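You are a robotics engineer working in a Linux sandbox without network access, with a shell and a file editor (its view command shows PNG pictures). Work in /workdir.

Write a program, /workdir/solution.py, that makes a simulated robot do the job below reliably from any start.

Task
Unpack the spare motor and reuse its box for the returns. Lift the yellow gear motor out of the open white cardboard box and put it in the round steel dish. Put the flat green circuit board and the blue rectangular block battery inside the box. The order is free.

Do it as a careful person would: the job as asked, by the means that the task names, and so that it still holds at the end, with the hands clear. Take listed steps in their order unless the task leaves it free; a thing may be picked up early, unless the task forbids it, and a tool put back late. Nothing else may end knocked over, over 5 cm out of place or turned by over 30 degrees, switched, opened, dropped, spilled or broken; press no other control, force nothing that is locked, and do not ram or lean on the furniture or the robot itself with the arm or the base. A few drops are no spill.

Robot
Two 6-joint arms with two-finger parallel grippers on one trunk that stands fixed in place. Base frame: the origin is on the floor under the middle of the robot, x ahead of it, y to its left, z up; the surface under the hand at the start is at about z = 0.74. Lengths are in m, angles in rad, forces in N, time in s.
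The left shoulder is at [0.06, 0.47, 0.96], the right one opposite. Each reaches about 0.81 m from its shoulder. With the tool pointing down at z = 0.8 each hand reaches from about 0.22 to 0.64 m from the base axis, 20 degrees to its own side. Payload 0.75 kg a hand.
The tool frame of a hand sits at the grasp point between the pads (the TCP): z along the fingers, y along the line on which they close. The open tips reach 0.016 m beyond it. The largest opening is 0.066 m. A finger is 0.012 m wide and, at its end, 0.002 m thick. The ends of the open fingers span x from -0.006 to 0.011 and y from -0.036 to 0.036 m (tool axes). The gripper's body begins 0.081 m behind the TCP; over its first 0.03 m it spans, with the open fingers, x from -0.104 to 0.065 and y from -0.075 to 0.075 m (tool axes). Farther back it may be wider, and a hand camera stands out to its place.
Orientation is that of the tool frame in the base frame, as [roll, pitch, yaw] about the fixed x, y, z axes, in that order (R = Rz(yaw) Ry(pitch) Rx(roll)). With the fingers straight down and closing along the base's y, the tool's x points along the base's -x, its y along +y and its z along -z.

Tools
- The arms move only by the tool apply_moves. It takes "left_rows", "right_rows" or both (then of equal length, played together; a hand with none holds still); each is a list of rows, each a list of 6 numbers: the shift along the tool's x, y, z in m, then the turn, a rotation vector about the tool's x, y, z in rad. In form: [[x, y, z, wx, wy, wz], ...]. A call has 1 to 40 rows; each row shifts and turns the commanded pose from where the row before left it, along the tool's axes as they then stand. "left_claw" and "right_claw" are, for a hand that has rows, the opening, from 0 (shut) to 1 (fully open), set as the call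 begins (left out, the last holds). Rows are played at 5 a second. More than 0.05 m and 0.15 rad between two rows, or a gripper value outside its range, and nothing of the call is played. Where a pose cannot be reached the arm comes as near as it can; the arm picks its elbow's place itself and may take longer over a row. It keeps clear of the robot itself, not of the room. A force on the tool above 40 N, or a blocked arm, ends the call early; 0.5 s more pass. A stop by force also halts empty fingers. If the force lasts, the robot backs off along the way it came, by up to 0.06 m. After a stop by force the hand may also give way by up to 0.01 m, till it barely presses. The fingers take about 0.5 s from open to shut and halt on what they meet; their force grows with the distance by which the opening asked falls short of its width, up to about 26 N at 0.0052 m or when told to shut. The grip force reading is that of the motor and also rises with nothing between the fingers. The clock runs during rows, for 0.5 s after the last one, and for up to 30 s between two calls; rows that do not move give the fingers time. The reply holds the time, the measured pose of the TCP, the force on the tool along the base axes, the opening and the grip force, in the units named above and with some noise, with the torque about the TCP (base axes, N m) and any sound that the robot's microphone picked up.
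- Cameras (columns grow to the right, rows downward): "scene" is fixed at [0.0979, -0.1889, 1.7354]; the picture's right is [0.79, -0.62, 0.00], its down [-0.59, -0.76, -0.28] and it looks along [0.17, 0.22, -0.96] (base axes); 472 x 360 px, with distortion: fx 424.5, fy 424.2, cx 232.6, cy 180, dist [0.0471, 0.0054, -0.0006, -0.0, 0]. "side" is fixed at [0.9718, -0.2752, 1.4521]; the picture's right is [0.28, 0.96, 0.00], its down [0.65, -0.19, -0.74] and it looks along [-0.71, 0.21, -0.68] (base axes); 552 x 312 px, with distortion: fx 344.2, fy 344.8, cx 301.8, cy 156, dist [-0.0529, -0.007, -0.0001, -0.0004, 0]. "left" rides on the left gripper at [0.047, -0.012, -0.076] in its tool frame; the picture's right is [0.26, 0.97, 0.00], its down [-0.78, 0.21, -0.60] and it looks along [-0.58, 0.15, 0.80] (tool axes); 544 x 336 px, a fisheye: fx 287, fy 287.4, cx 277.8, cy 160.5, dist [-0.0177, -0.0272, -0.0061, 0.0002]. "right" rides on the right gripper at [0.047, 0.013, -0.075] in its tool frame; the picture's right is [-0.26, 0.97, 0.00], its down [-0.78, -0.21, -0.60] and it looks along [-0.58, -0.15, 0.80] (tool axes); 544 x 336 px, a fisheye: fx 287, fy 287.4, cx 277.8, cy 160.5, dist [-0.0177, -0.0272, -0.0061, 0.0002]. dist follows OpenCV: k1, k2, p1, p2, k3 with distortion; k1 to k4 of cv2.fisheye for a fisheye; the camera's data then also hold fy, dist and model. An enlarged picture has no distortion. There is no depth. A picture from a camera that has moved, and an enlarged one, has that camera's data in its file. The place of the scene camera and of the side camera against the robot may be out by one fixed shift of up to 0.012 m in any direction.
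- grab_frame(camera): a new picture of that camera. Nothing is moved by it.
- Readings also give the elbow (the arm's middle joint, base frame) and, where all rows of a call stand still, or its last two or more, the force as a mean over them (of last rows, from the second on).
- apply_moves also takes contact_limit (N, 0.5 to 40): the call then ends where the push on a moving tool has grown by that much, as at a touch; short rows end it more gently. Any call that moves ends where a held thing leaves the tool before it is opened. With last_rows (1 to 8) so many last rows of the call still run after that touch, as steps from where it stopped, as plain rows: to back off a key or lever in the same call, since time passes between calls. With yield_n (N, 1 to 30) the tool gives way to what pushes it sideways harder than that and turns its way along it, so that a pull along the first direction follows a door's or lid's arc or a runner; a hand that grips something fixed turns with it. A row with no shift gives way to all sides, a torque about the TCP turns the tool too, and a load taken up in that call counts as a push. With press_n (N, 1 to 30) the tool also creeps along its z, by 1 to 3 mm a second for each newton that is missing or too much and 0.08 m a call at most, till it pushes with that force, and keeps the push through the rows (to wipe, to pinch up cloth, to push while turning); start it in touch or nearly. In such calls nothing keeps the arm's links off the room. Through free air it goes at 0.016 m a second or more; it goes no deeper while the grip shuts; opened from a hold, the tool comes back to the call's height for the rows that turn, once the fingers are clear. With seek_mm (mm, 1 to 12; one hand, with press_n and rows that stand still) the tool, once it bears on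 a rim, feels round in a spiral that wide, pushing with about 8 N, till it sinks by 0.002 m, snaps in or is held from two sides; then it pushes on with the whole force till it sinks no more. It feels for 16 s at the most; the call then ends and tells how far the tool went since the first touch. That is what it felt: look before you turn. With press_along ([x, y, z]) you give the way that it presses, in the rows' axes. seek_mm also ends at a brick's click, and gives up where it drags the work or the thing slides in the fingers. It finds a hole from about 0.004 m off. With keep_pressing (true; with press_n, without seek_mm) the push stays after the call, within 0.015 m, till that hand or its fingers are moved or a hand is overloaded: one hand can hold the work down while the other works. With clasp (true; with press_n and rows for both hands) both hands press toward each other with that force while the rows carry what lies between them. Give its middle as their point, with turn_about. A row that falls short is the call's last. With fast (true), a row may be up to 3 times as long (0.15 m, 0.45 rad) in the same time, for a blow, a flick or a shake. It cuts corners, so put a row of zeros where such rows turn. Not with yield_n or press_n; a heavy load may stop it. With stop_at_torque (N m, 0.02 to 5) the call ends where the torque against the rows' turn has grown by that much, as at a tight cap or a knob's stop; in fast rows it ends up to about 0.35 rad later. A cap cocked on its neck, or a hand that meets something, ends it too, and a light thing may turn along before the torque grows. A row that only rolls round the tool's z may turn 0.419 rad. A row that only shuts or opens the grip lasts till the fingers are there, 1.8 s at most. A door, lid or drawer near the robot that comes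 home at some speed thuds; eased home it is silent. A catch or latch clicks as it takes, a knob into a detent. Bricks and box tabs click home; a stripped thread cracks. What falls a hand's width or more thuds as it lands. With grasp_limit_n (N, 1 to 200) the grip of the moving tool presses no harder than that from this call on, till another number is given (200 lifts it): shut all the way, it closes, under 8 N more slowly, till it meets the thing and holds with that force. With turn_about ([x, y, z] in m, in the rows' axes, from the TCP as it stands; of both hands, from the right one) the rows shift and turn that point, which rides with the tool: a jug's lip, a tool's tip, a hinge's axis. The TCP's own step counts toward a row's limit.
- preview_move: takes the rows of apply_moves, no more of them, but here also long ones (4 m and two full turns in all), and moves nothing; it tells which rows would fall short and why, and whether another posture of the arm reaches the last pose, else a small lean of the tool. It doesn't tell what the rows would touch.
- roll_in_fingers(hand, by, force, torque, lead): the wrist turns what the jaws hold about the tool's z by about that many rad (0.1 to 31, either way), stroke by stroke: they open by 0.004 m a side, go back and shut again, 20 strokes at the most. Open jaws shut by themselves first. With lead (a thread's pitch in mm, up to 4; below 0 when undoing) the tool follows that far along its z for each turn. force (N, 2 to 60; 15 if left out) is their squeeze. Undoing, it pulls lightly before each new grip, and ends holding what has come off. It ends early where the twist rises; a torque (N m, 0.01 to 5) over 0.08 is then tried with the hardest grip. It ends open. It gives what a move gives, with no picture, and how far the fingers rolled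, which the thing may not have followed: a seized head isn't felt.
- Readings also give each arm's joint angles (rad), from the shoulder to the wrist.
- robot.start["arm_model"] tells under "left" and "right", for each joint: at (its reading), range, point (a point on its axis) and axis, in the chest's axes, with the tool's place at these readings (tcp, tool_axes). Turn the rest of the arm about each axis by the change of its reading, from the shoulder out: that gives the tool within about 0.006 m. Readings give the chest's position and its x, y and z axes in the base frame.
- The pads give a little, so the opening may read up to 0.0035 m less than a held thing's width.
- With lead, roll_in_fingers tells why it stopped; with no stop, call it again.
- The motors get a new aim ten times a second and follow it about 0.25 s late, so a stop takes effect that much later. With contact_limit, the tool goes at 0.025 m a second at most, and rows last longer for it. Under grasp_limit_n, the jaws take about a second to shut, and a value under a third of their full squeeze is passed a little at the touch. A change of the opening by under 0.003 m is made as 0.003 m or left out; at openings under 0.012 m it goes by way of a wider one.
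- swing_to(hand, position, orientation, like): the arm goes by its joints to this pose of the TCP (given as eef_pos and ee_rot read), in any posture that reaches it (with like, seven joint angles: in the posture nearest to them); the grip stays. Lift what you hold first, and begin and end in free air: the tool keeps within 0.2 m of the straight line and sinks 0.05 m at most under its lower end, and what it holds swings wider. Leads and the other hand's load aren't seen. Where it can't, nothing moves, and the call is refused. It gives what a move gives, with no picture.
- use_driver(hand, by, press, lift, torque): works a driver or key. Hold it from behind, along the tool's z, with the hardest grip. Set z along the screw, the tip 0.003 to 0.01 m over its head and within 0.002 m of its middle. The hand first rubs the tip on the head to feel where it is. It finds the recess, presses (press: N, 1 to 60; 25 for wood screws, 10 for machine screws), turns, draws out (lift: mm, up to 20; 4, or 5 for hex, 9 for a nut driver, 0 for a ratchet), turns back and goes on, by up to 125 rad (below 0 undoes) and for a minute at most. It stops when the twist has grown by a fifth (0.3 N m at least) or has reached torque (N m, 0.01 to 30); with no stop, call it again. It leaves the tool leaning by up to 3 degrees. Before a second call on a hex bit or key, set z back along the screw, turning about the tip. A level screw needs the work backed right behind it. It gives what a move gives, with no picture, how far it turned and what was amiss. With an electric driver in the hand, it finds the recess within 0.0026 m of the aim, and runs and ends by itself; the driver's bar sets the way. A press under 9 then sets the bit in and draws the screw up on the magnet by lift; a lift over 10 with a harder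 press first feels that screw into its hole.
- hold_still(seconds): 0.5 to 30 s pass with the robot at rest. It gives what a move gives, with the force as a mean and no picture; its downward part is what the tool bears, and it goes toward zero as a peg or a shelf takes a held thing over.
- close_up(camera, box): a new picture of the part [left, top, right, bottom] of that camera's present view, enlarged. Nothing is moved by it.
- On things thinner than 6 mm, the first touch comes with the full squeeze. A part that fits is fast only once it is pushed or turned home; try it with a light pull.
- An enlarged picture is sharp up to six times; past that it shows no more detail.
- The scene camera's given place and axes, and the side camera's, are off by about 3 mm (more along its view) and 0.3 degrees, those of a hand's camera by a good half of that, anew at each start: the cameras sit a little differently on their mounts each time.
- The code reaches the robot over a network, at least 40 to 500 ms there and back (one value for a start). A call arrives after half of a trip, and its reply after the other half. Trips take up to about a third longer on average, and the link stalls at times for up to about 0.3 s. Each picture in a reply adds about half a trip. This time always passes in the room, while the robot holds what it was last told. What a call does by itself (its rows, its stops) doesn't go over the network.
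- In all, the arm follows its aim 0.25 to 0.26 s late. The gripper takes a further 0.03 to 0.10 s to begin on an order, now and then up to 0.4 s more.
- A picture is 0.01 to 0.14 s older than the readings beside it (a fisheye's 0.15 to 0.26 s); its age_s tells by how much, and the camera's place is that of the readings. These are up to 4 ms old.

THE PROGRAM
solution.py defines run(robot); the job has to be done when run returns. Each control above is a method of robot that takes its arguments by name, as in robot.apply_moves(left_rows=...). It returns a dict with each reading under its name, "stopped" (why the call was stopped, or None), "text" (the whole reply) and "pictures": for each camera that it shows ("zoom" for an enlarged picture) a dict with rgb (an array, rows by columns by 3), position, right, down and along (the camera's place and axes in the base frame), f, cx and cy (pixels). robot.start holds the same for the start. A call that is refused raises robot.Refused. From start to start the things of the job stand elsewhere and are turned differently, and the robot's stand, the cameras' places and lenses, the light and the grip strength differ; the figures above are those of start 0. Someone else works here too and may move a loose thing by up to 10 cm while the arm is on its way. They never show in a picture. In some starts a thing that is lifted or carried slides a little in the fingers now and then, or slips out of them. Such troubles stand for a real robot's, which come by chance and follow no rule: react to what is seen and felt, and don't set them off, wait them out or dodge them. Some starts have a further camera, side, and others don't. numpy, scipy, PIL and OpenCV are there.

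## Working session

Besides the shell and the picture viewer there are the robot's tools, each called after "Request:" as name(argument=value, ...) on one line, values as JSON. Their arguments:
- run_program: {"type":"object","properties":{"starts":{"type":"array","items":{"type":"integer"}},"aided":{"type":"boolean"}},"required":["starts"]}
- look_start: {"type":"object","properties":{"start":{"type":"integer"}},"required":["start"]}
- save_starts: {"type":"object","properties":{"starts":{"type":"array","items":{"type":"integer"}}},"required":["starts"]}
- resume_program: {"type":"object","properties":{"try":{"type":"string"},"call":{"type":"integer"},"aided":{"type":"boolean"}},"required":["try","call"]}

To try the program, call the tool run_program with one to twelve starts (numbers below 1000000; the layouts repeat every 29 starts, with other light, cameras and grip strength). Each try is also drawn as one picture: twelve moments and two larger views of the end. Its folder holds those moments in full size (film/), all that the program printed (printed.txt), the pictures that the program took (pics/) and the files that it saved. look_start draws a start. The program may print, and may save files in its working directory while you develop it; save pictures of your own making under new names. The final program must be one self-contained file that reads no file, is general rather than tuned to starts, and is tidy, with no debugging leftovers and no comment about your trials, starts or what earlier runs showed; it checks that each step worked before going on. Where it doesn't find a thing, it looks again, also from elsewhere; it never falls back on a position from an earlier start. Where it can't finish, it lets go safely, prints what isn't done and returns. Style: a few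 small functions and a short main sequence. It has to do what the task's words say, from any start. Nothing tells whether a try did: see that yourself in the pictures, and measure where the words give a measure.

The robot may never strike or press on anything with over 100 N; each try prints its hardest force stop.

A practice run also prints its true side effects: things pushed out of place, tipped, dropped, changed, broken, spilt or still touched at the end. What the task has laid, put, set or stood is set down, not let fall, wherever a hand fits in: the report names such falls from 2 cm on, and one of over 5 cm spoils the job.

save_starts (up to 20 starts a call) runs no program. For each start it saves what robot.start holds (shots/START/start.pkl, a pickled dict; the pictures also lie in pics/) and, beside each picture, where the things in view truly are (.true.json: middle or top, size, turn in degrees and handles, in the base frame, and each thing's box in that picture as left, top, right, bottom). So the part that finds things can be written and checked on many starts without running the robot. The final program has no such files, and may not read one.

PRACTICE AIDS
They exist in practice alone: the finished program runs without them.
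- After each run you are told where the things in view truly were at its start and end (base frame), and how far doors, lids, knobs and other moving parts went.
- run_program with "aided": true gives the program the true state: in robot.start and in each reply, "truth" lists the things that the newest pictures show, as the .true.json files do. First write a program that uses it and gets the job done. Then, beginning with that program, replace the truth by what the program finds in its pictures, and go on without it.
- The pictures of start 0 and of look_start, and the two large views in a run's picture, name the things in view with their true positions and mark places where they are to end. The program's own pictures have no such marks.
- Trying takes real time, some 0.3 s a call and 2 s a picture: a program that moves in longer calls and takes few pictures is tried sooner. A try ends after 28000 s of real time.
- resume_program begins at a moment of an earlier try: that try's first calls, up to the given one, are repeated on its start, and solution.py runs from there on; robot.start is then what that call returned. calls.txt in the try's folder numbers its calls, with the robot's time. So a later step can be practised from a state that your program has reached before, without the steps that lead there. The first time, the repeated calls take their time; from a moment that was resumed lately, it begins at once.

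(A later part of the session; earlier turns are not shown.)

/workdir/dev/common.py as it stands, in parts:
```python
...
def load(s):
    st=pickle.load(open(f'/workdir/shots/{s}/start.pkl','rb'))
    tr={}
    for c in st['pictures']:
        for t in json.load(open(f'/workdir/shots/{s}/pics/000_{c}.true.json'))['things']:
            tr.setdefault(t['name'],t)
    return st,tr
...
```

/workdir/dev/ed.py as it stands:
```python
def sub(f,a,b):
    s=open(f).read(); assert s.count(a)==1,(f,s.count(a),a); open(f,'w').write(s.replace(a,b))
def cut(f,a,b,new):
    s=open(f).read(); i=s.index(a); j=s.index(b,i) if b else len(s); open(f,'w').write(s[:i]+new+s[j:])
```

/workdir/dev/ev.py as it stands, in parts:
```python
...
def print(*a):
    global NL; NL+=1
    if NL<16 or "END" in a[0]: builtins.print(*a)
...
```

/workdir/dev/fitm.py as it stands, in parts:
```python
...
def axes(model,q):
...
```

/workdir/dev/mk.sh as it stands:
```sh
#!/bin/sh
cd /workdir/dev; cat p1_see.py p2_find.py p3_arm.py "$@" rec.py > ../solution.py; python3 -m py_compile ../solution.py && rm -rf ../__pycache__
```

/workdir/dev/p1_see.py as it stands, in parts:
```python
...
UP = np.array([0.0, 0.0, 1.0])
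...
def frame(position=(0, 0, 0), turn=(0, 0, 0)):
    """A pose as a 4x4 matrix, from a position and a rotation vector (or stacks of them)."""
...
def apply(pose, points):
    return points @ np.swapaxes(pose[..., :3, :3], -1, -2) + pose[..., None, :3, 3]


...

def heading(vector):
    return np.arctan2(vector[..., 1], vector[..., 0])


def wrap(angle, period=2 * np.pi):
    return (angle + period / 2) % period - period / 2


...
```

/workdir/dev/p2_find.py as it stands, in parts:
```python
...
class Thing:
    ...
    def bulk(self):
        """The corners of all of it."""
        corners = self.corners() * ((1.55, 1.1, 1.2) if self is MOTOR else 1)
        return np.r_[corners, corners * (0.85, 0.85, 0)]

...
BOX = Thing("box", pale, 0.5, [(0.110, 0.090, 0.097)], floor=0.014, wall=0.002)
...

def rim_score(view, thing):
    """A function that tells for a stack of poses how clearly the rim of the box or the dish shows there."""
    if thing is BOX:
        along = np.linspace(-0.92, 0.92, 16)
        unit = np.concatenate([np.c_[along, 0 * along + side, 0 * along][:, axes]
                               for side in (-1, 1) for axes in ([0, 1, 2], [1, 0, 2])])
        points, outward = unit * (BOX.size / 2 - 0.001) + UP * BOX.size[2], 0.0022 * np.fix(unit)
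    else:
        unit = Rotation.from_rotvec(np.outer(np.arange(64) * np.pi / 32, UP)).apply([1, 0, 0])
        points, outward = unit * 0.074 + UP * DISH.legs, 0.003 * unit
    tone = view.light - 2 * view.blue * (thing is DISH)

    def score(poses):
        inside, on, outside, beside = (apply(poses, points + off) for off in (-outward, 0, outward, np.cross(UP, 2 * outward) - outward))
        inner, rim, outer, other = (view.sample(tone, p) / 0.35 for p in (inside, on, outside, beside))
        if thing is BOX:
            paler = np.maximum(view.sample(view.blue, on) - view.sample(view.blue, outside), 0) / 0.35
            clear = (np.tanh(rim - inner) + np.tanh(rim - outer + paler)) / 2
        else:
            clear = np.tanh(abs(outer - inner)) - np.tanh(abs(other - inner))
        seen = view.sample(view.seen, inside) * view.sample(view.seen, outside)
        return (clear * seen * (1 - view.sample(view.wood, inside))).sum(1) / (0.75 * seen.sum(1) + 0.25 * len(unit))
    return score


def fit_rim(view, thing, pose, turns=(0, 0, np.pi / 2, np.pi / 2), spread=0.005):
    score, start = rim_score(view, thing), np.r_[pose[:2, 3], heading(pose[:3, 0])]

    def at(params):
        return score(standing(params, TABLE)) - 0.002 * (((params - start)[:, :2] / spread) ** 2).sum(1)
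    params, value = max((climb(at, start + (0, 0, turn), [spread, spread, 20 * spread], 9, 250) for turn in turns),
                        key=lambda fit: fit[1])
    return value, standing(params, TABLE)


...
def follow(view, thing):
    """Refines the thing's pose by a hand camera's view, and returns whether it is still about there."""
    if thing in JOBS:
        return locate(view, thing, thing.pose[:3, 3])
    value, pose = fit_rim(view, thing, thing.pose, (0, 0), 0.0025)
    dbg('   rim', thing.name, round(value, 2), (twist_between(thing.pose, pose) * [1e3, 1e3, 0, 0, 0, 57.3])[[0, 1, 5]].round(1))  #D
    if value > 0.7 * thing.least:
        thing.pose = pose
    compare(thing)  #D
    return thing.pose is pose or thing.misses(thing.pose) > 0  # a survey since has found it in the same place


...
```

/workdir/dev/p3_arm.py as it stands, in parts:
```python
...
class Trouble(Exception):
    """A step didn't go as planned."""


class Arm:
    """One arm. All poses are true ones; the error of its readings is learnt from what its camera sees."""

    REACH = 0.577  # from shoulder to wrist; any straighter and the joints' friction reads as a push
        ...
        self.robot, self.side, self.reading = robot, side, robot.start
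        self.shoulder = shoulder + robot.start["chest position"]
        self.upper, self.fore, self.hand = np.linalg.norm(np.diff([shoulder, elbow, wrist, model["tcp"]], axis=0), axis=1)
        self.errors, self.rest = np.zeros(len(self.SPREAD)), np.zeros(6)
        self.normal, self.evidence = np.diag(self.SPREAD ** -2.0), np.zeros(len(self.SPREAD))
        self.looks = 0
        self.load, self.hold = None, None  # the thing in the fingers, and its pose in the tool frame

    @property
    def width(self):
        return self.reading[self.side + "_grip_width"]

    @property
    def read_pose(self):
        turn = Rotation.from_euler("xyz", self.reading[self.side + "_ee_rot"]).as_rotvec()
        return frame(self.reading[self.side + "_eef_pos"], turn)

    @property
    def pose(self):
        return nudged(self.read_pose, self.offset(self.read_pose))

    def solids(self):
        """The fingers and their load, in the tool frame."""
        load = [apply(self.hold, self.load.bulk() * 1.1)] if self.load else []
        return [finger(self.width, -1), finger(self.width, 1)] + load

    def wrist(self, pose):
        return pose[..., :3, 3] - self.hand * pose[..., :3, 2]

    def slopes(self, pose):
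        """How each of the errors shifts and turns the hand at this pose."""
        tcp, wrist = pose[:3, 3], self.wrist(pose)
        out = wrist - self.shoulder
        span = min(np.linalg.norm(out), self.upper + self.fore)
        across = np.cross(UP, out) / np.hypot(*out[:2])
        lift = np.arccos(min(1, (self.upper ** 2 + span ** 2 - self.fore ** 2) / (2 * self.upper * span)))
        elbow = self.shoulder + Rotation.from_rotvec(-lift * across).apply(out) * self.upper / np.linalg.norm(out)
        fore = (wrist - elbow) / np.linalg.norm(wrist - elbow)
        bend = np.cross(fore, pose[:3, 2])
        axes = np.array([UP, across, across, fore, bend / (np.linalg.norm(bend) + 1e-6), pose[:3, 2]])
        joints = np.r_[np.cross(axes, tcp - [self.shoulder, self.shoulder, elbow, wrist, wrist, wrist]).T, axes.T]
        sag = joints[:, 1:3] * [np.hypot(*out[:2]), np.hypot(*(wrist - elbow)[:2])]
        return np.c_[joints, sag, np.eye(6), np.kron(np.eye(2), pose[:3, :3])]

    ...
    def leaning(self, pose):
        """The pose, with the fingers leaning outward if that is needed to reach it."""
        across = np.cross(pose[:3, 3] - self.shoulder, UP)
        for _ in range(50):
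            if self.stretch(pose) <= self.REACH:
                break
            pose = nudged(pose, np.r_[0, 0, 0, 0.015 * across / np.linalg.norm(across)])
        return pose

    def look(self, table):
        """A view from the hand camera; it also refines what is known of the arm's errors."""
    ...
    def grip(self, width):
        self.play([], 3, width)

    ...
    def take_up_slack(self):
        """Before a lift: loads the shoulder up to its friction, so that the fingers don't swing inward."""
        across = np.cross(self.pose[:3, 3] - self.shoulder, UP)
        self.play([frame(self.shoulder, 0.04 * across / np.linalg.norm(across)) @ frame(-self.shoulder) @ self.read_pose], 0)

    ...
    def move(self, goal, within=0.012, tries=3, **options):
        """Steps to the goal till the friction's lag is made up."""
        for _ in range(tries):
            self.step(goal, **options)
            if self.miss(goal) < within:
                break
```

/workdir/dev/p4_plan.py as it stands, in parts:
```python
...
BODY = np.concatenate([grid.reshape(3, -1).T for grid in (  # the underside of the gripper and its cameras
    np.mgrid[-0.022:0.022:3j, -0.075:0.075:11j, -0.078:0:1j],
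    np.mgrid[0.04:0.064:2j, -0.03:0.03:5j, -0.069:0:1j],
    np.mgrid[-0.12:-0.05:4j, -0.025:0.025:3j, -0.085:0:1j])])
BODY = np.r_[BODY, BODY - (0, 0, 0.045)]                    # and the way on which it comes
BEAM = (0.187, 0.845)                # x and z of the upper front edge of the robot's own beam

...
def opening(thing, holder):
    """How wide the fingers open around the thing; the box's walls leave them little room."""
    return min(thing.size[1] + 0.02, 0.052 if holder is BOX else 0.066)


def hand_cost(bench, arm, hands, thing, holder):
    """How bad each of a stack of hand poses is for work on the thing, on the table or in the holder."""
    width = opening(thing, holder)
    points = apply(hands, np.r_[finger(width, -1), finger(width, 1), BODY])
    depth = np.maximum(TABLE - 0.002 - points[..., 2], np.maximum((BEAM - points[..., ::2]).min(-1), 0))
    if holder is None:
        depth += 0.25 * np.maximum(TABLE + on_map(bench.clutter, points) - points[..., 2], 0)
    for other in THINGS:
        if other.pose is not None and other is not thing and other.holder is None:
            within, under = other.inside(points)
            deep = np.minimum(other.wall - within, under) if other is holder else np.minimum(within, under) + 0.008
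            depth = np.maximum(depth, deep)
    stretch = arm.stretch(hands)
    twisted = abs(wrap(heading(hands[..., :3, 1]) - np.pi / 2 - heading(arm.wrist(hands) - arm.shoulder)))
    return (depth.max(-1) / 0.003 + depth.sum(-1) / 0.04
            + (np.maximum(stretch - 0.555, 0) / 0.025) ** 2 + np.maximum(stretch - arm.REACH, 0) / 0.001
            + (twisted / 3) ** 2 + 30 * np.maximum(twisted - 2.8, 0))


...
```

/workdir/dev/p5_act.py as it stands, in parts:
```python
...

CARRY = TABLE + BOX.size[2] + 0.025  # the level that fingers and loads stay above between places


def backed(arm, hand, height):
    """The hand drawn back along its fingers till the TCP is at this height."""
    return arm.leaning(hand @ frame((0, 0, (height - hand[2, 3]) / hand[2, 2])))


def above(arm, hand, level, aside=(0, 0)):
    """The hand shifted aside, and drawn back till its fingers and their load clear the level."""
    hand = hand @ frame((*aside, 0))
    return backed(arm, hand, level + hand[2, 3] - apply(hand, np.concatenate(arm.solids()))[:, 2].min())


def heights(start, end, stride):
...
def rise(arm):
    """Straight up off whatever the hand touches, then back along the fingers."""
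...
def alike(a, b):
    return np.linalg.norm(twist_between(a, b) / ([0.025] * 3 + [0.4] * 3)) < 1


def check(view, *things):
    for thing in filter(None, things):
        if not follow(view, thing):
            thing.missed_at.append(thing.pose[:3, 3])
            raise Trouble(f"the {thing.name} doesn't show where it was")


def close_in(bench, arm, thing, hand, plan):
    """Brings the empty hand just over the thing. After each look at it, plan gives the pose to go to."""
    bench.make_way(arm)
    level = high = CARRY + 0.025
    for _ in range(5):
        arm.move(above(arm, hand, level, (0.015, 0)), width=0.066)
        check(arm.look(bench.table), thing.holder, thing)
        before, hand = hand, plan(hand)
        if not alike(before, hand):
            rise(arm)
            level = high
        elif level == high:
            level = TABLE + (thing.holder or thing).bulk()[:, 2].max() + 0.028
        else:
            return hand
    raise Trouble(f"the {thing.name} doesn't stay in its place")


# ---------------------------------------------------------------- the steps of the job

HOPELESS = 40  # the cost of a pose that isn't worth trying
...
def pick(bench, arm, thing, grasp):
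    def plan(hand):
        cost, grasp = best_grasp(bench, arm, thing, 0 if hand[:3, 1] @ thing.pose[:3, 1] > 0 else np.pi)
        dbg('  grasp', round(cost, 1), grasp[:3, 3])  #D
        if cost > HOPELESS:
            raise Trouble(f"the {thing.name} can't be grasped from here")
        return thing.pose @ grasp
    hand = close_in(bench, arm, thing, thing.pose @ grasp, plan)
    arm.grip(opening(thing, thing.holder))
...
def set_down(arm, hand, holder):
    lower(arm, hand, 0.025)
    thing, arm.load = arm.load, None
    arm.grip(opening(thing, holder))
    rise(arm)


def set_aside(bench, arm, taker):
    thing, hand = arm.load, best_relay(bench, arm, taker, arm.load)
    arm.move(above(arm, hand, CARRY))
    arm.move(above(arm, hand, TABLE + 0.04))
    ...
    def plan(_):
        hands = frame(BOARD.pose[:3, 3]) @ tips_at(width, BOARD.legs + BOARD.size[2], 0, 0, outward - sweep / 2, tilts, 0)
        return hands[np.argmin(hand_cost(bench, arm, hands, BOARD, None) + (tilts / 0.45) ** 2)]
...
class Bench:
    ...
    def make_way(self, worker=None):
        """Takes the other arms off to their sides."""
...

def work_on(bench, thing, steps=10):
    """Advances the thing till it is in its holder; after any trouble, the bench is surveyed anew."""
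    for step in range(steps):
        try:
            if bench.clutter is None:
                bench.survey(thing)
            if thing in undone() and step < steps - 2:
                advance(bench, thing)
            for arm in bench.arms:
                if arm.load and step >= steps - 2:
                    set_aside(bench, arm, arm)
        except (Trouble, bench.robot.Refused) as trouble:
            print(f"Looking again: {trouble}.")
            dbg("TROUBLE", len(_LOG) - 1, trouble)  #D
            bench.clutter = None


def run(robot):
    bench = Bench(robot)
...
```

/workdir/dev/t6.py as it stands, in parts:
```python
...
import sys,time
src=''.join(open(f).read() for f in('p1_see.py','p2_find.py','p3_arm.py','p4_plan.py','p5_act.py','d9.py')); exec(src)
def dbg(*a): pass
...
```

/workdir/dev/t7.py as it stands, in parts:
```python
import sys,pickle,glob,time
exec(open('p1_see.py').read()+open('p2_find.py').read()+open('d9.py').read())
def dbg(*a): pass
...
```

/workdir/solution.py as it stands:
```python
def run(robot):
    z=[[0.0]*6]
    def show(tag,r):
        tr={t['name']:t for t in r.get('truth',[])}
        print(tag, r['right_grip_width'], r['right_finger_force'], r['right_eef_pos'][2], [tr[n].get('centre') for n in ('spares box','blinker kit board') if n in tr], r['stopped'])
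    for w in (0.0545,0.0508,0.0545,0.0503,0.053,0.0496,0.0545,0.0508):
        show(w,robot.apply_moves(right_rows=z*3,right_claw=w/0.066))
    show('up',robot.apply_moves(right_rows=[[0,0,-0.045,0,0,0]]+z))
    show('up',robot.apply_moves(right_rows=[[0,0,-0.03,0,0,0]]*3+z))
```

```bash
cd /workdir/dev; cat ed.py
python3 - <<'E'
from ed import *
# rim check
sub('p2_find.py','''    if value > 0.7 * thing.least:
        thing.pose = pose
''','''    shifts = np.mgrid[-0.1:0.1:0.0025, -0.1:0.1:0.0025, 0:1].reshape(3, -1).T
    elsewhere = rim_score(view, thing)(frame(shifts[np.linalg.norm(shifts, axis=1) > 0.009]) @ thing.pose).max()
    dbg('      elsewhere', round(elsewhere, 2))  #D
    if value > max(0.2, elsewhere + 0.035):
        thing.pose = pose
''')
sub('p3_arm.py','''    @property
    def read_pose(self):''','''    @property
    def squeeze(self):
        return self.reading[self.side + "_finger_force"]

    @property
    def read_pose(self):''')
sub('p4_plan.py','''BODY = np.r_[BODY, BODY - (0, 0, 0.045)]                    # and the way on which it comes
''','''BODY = np.r_[BODY, BODY - (0, 0, 0.045), BODY[::2] - (0, 0, 0.11)]  # and the way on which it comes
''')
sub('p4_plan.py','''            + (np.maximum(stretch - 0.555, 0) / 0.025) ** 2 + np.maximum(stretch - arm.REACH, 0) / 0.001
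''','''            + ((stretch - np.clip(stretch, 0.29, 0.555)) / 0.025) ** 2 + np.maximum(stretch - arm.REACH, 0) / 0.001
''')
sub('p5_act.py','''    hand = hand @ frame((*aside, 0))
    return backed(arm, hand, level + hand[2, 3] - apply(hand, np.concatenate(arm.solids()))[:, 2].min())
''','''    hand = hand @ frame((*aside, 0))
    hanging = hand[2, 3] - apply(hand, np.concatenate(arm.solids()))[:, 2].min()
    return backed(arm, hand, level + max(hanging, DANGLE if arm.load else 0))
''')
sub('p5_act.py','''stay above between places
''','''stay above between places
DANGLE = 0.052                       # how far below the TCP a load may come to hang if it slides or pivots
''')
cut('p5_act.py','def close_in(','# ---------------------------------------------------------------- the steps','''def close_in(bench, arm, thing, hand, plan):
    """Brings the empty hand just over the thing. After each look at it, plan gives the pose to go to."""
    bench.make_way(arm)
    for level in (CARRY + 0.025, TABLE + (thing.holder or thing).bulk()[:, 2].max() + 0.028):
        arm.move(above(arm, hand, level, (0.015, 0)), width=0.066)
        check(arm.look(bench.table), thing.holder, thing)
        before, hand = hand, plan(hand)
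        if not alike(before, hand):
            rise(arm)
            raise Moved(f"the {thing.name} lies otherwise than it did")
    return hand


''')
sub('p3_arm.py','''    """A step didn't go as planned."""
''','''    """A step didn't go as planned."""


class Moved(Trouble):
    """A thing was seen in a new place."""
''')
sub('p5_act.py','''        if cost > HOPELESS:
            raise Trouble(f"the {thing.name} can't be grasped from here")
        return thing.pose @ grasp
''','''        return thing.pose @ grasp
''')
sub('p5_act.py','''    arm.grip(opening(thing, holder))
    rise(arm)
''','''    arm.grip(opening(thing, holder))
    if holder is BOX and arm.width > 0.048:  # the fingers are at the box's walls, and might lift it
        arm.grip(0.046)
        if arm.squeeze > 1:
            arm.grip(opening(thing, holder))
    rise(arm)
''')
sub('p4_plan.py','0.052 if holder is BOX','0.0525 if holder is BOX')
sub('p5_act.py','steps=10','steps=14')
sub('p5_act.py','''            bench.clutter = None


def run''','''            if not isinstance(trouble, Moved):
                bench.clutter = None


def run''')
E
grep -n "def opening" -A4 p4_plan.py
```

```text
def sub(f,a,b):
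    s=open(f).read(); assert s.count(a)==1,(f,s.count(a),a); open(f,'w').write(s.replace(a,b))
def cut(f,a,b,new):
    s=open(f).read(); i=s.index(a); j=s.index(b,i) if b else len(s); open(f,'w').write(s[:i]+new+s[j:])
30:def opening(thing, holder):
31-    """How wide the fingers open around the thing; the box's walls leave them little room."""
32-    return min(thing.size[1] + 0.02, 0.0525 if holder is BOX else 0.066)
33-
34-
```

```bash
cd /workdir/dev; python3 - <<'E'
from ed import *
sub('p5_act.py','''grasp[:3, 3])  #D
        return thing.pose @ grasp
''','''grasp[:3, 3])  #D
        if cost > HOPELESS:
            raise Moved(f"the {thing.name} can't be grasped from here")
        return thing.pose @ grasp
''')
sub('p5_act.py','''        if not alike(before, hand):
            rise(arm)
''','''        if not alike(before, hand):
''')
sub('p5_act.py','''    bench.make_way(arm)
    for level in''','''    bench.make_way(arm)
    rise(arm)
    for level in''')
E
./mk.sh p4_plan.py p5_act.py; time python3 t6.py 1 3 5 6 7 8 9 10 11 12 16 26
```

```text
 1 motor  0.0 l s0.555 t 1 >  0.0 s0.309 t 1 n2 | board 12.1 l s0.568 t39 turn-58 >  5.3 s0.529 t 9 n1 | ttery  0.1 r s0.390 t 0 >  0.1 s0.557 t 4 n2
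 3 motor  0.0 l s0.542 t 0 >  0.0 s0.337 t 0 n3 | board 10.4 r s0.577 t32 turn-34 >  3.0 s0.517 t 6 n2 | ttery  0.1 r s0.359 t 1 >  0.0 s0.542 t 1 n2
 5 motor  0.1 l s0.556 t 0 >  0.0 s0.307 t 0 n3 | board  7.1 l s0.577 t33 >  3.1 s0.543 t 7 n2 | ttery  0.1 r s0.354 t 0 >  0.1 s0.507 t 0 n2
 6 motor  0.0 l s0.512 t 0 >  0.0 s0.308 t 0 n2 | board  2.2 l s0.561 t21 >  1.2 s0.504 t 2 n2 | ttery  0.4 r s0.437 t 1 >  0.2 s0.556 t 3 n3
 7 motor  0.9 r s0.455 t 1 >  0.8 s0.562 t15 n3 | board  6.8 r s0.575 t35 >  3.6 s0.440 t 8 n2 | ttery  0.1 r s0.296 t 0 >  0.1 s0.455 t 0 n2
 8 motor  0.4 l s0.570 t 7 >  0.0 s0.376 t 7 n3 | board 11.3 r s0.574 t36 turn64 >  4.4 s0.467 t 7 n1 | ttery  0.2 r s0.382 t 1 >  0.1 s0.485 t 1 n2
 9 motor  3.2 l s0.577 t 9 >  0.2 s0.557 t13 n4 | board  2.6 r s0.574 t18 >  1.0 s0.543 t 1 n3 | ttery  0.3 r s0.394 t 1 >  0.2 s0.546 t 1 n3
10 motor  0.1 l s0.557 t 6 >  0.0 s0.401 t 6 n2 | board  8.1 r s0.541 t29 >  2.5 s0.570 t 8 n2 | ttery  0.5 r s0.443 t 1 >  0.3 s0.559 t 8 n2
11 motor  0.1 l s0.560 t 7 >  0.0 s0.294 t 7 n1 | board  9.9 l s0.566 t34 turn48 >  3.7 s0.558 t 7 n3 | ttery  0.2 r s0.414 t 0 >  0.2 s0.547 t 1 n2
12 motor  6.2 r s0.531 t 0 > 52.3 s0.582 t51 n2 | board  5.1 r s0.559 t14 turn80 >  0.6 s0.531 t 1 n3 | ttery  2.1 r s0.283 t28 >  0.2 s0.467 t20 n2
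16 motor  2.9 l s0.577 t 9 >  0.0 s0.400 t 9 n4 | board 12.5 l s0.567 t36 turn53 >  7.6 s0.577 t11 n1 | ttery  0.2 r s0.289 t 2 >  0.0 s0.548 t 2 n2
26 motor  0.9 l s0.576 t 6 >  0.0 s0.388 t 6 n4 | board  4.2 r s0.569 t28 >  2.3 s0.494 t 4 n2 | ttery  3.2 r s0.286 t 8 >  0.2 s0.489 t 8 n2
real	1m21.447s
user	1m20.476s
sys	0m0.916s
```

```bash
cd /workdir/dev; python3 - <<'E'
from ed import *
cut('p3_arm.py','    def slopes(self, pose):','        joints = np.r_','''    def joints(self, pose):
        """The elbow's place and the six joints' axes at a pose (or a stack of them)."""
        out = self.wrist(pose) - self.shoulder
        span, across = np.linalg.norm(out, axis=-1, keepdims=True), unit(np.cross(UP, out))
        along = np.minimum((self.upper ** 2 + span ** 2 - self.fore ** 2) / (2 * span), self.upper)
        upper = along * unit(out) + np.sqrt(np.maximum(self.upper ** 2 - along ** 2, 0)) * np.cross(unit(out), across)
        bend = unit(np.cross(out - upper, pose[..., :3, 2]))
        bend *= np.sign((bend * across).sum(-1, keepdims=True))
        return self.shoulder + upper, np.broadcast_arrays(UP, across, across, unit(out - upper), bend, pose[..., :3, 2])

    def slopes(self, pose):
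        """How each of the errors shifts and turns the hand at this pose."""
        tcp, wrist, (elbow, axes) = pose[:3, 3], self.wrist(pose), self.joints(pose)
''')
sub('p3_arm.py','''wrist, wrist, wrist]).T, axes.T]
        sag = joints[:, 1:3] * [np.hypot(*out[:2]), np.hypot(*(wrist - elbow)[:2])]''','''wrist, wrist, wrist]).T, np.transpose(axes)]
        sag = joints[:, 1:3] * [np.hypot(*(wrist - joint)[:2]) for joint in (self.shoulder, elbow)]''')
sub('p1_see.py','def heading(vector):','''def unit(vectors):
    return vectors / (np.linalg.norm(vectors, axis=-1, keepdims=True) + 1e-12)


def heading(vector):''')
sub('p3_arm.py','0.015 * across / np.linalg.norm(across)','0.015 * unit(across)')
sub('p3_arm.py','0.04 * across / np.linalg.norm(across)','0.04 * unit(across)')
sub('p4_plan.py','''    twisted = abs(wrap(heading(hands[..., :3, 1]) - np.pi / 2 - heading(arm.wrist(hands) - arm.shoulder)))
''','''    twisted = np.arccos(np.clip((arm.joints(hands)[1][4] * hands[..., :3, 1]).sum(-1), -1, 1))
''')
sub('p4_plan.py','0.29, 0.555','0.24, 0.555')
s=open('p2_find.py').read()
i=s.index('def rim_score'); j=s.index('def fit_rim')
import re
s=s[:i]+re.sub(r'\bunit\b','shape',s[i:j])+s[j:]
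open('p2_find.py','w').write(s)
E
cat > /tmp/tj.py <<'E'
import pickle
src=''.join(open(f).read() for f in('p1_see.py','p2_find.py','p3_arm.py')); exec(src)
class B: pass
L=pickle.load(open('../runs/016_start26/log.pkl','rb')); R=B(); R.start=L[0][2]; arms=[Arm(R,s) for s in('left','right')]
err=[]
for n,k,o in L:
    if n!='apply_moves': continue
    for a in arms:
        if a.side+'_rows' in k:
            a.reading=o; p=a.read_pose; e,ax=a.joints(p); tw=np.arccos(np.clip(ax[4]@p[:3,1],-1,1))
            err.append((tw-abs(o[a.side+'_joint angles'][6]),np.linalg.norm(e-o[a.side+'_elbow']),tw))
err=np.array(err); print(np.percentile(abs(err),[50,90,99,100],axis=0).round(3)); print(a.slopes(p).shape)
E
python3 /tmp/tj.py; python3 t6.py 12 26 13 14
```

```text
[[1.000e-03 1.000e-03 1.191e+00]
 [4.000e-03 1.000e-03 2.315e+00]
 [2.990e+00 1.000e-03 2.619e+00]
 [2.998e+00 1.000e-03 2.629e+00]]
(6, 20)
12 motor  6.2 r s0.532 t 0 > 51.2 s0.584 t51 n2 | board  5.1 r s0.559 t14 turn80 >  0.6 s0.531 t 1 n3 | ttery  2.4 r s0.281 t29 >  0.3 s0.467 t20 n2
26 motor  0.9 l s0.575 t 6 >  0.0 s0.387 t 6 n4 | board  4.2 r s0.570 t28 >  2.3 s0.494 t 4 n2 | ttery  3.2 r s0.285 t 8 >  0.2 s0.488 t 9 n2
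13 motor  6.0 r s0.463 t 0 > 16.9 s0.577 t40 n4 | board  1.0 r s0.559 t12 >  0.5 s0.470 t 1 n2 | ttery  0.1 r s0.349 t 5 >  0.0 s0.483 t 5 n2
14 motor  0.1 l s0.545 t 1 >  0.0 s0.302 t 1 n2 | board 12.0 l s0.569 t39 turn53 >  5.2 s0.525 t 9 n1 | ttery  2.7 r s0.323 t 4 >  2.5 s0.577 t17 n2
```

```bash
cd /workdir/dev; ./mk.sh p4_plan.py p5_act.py
```

```text
(no output)
```

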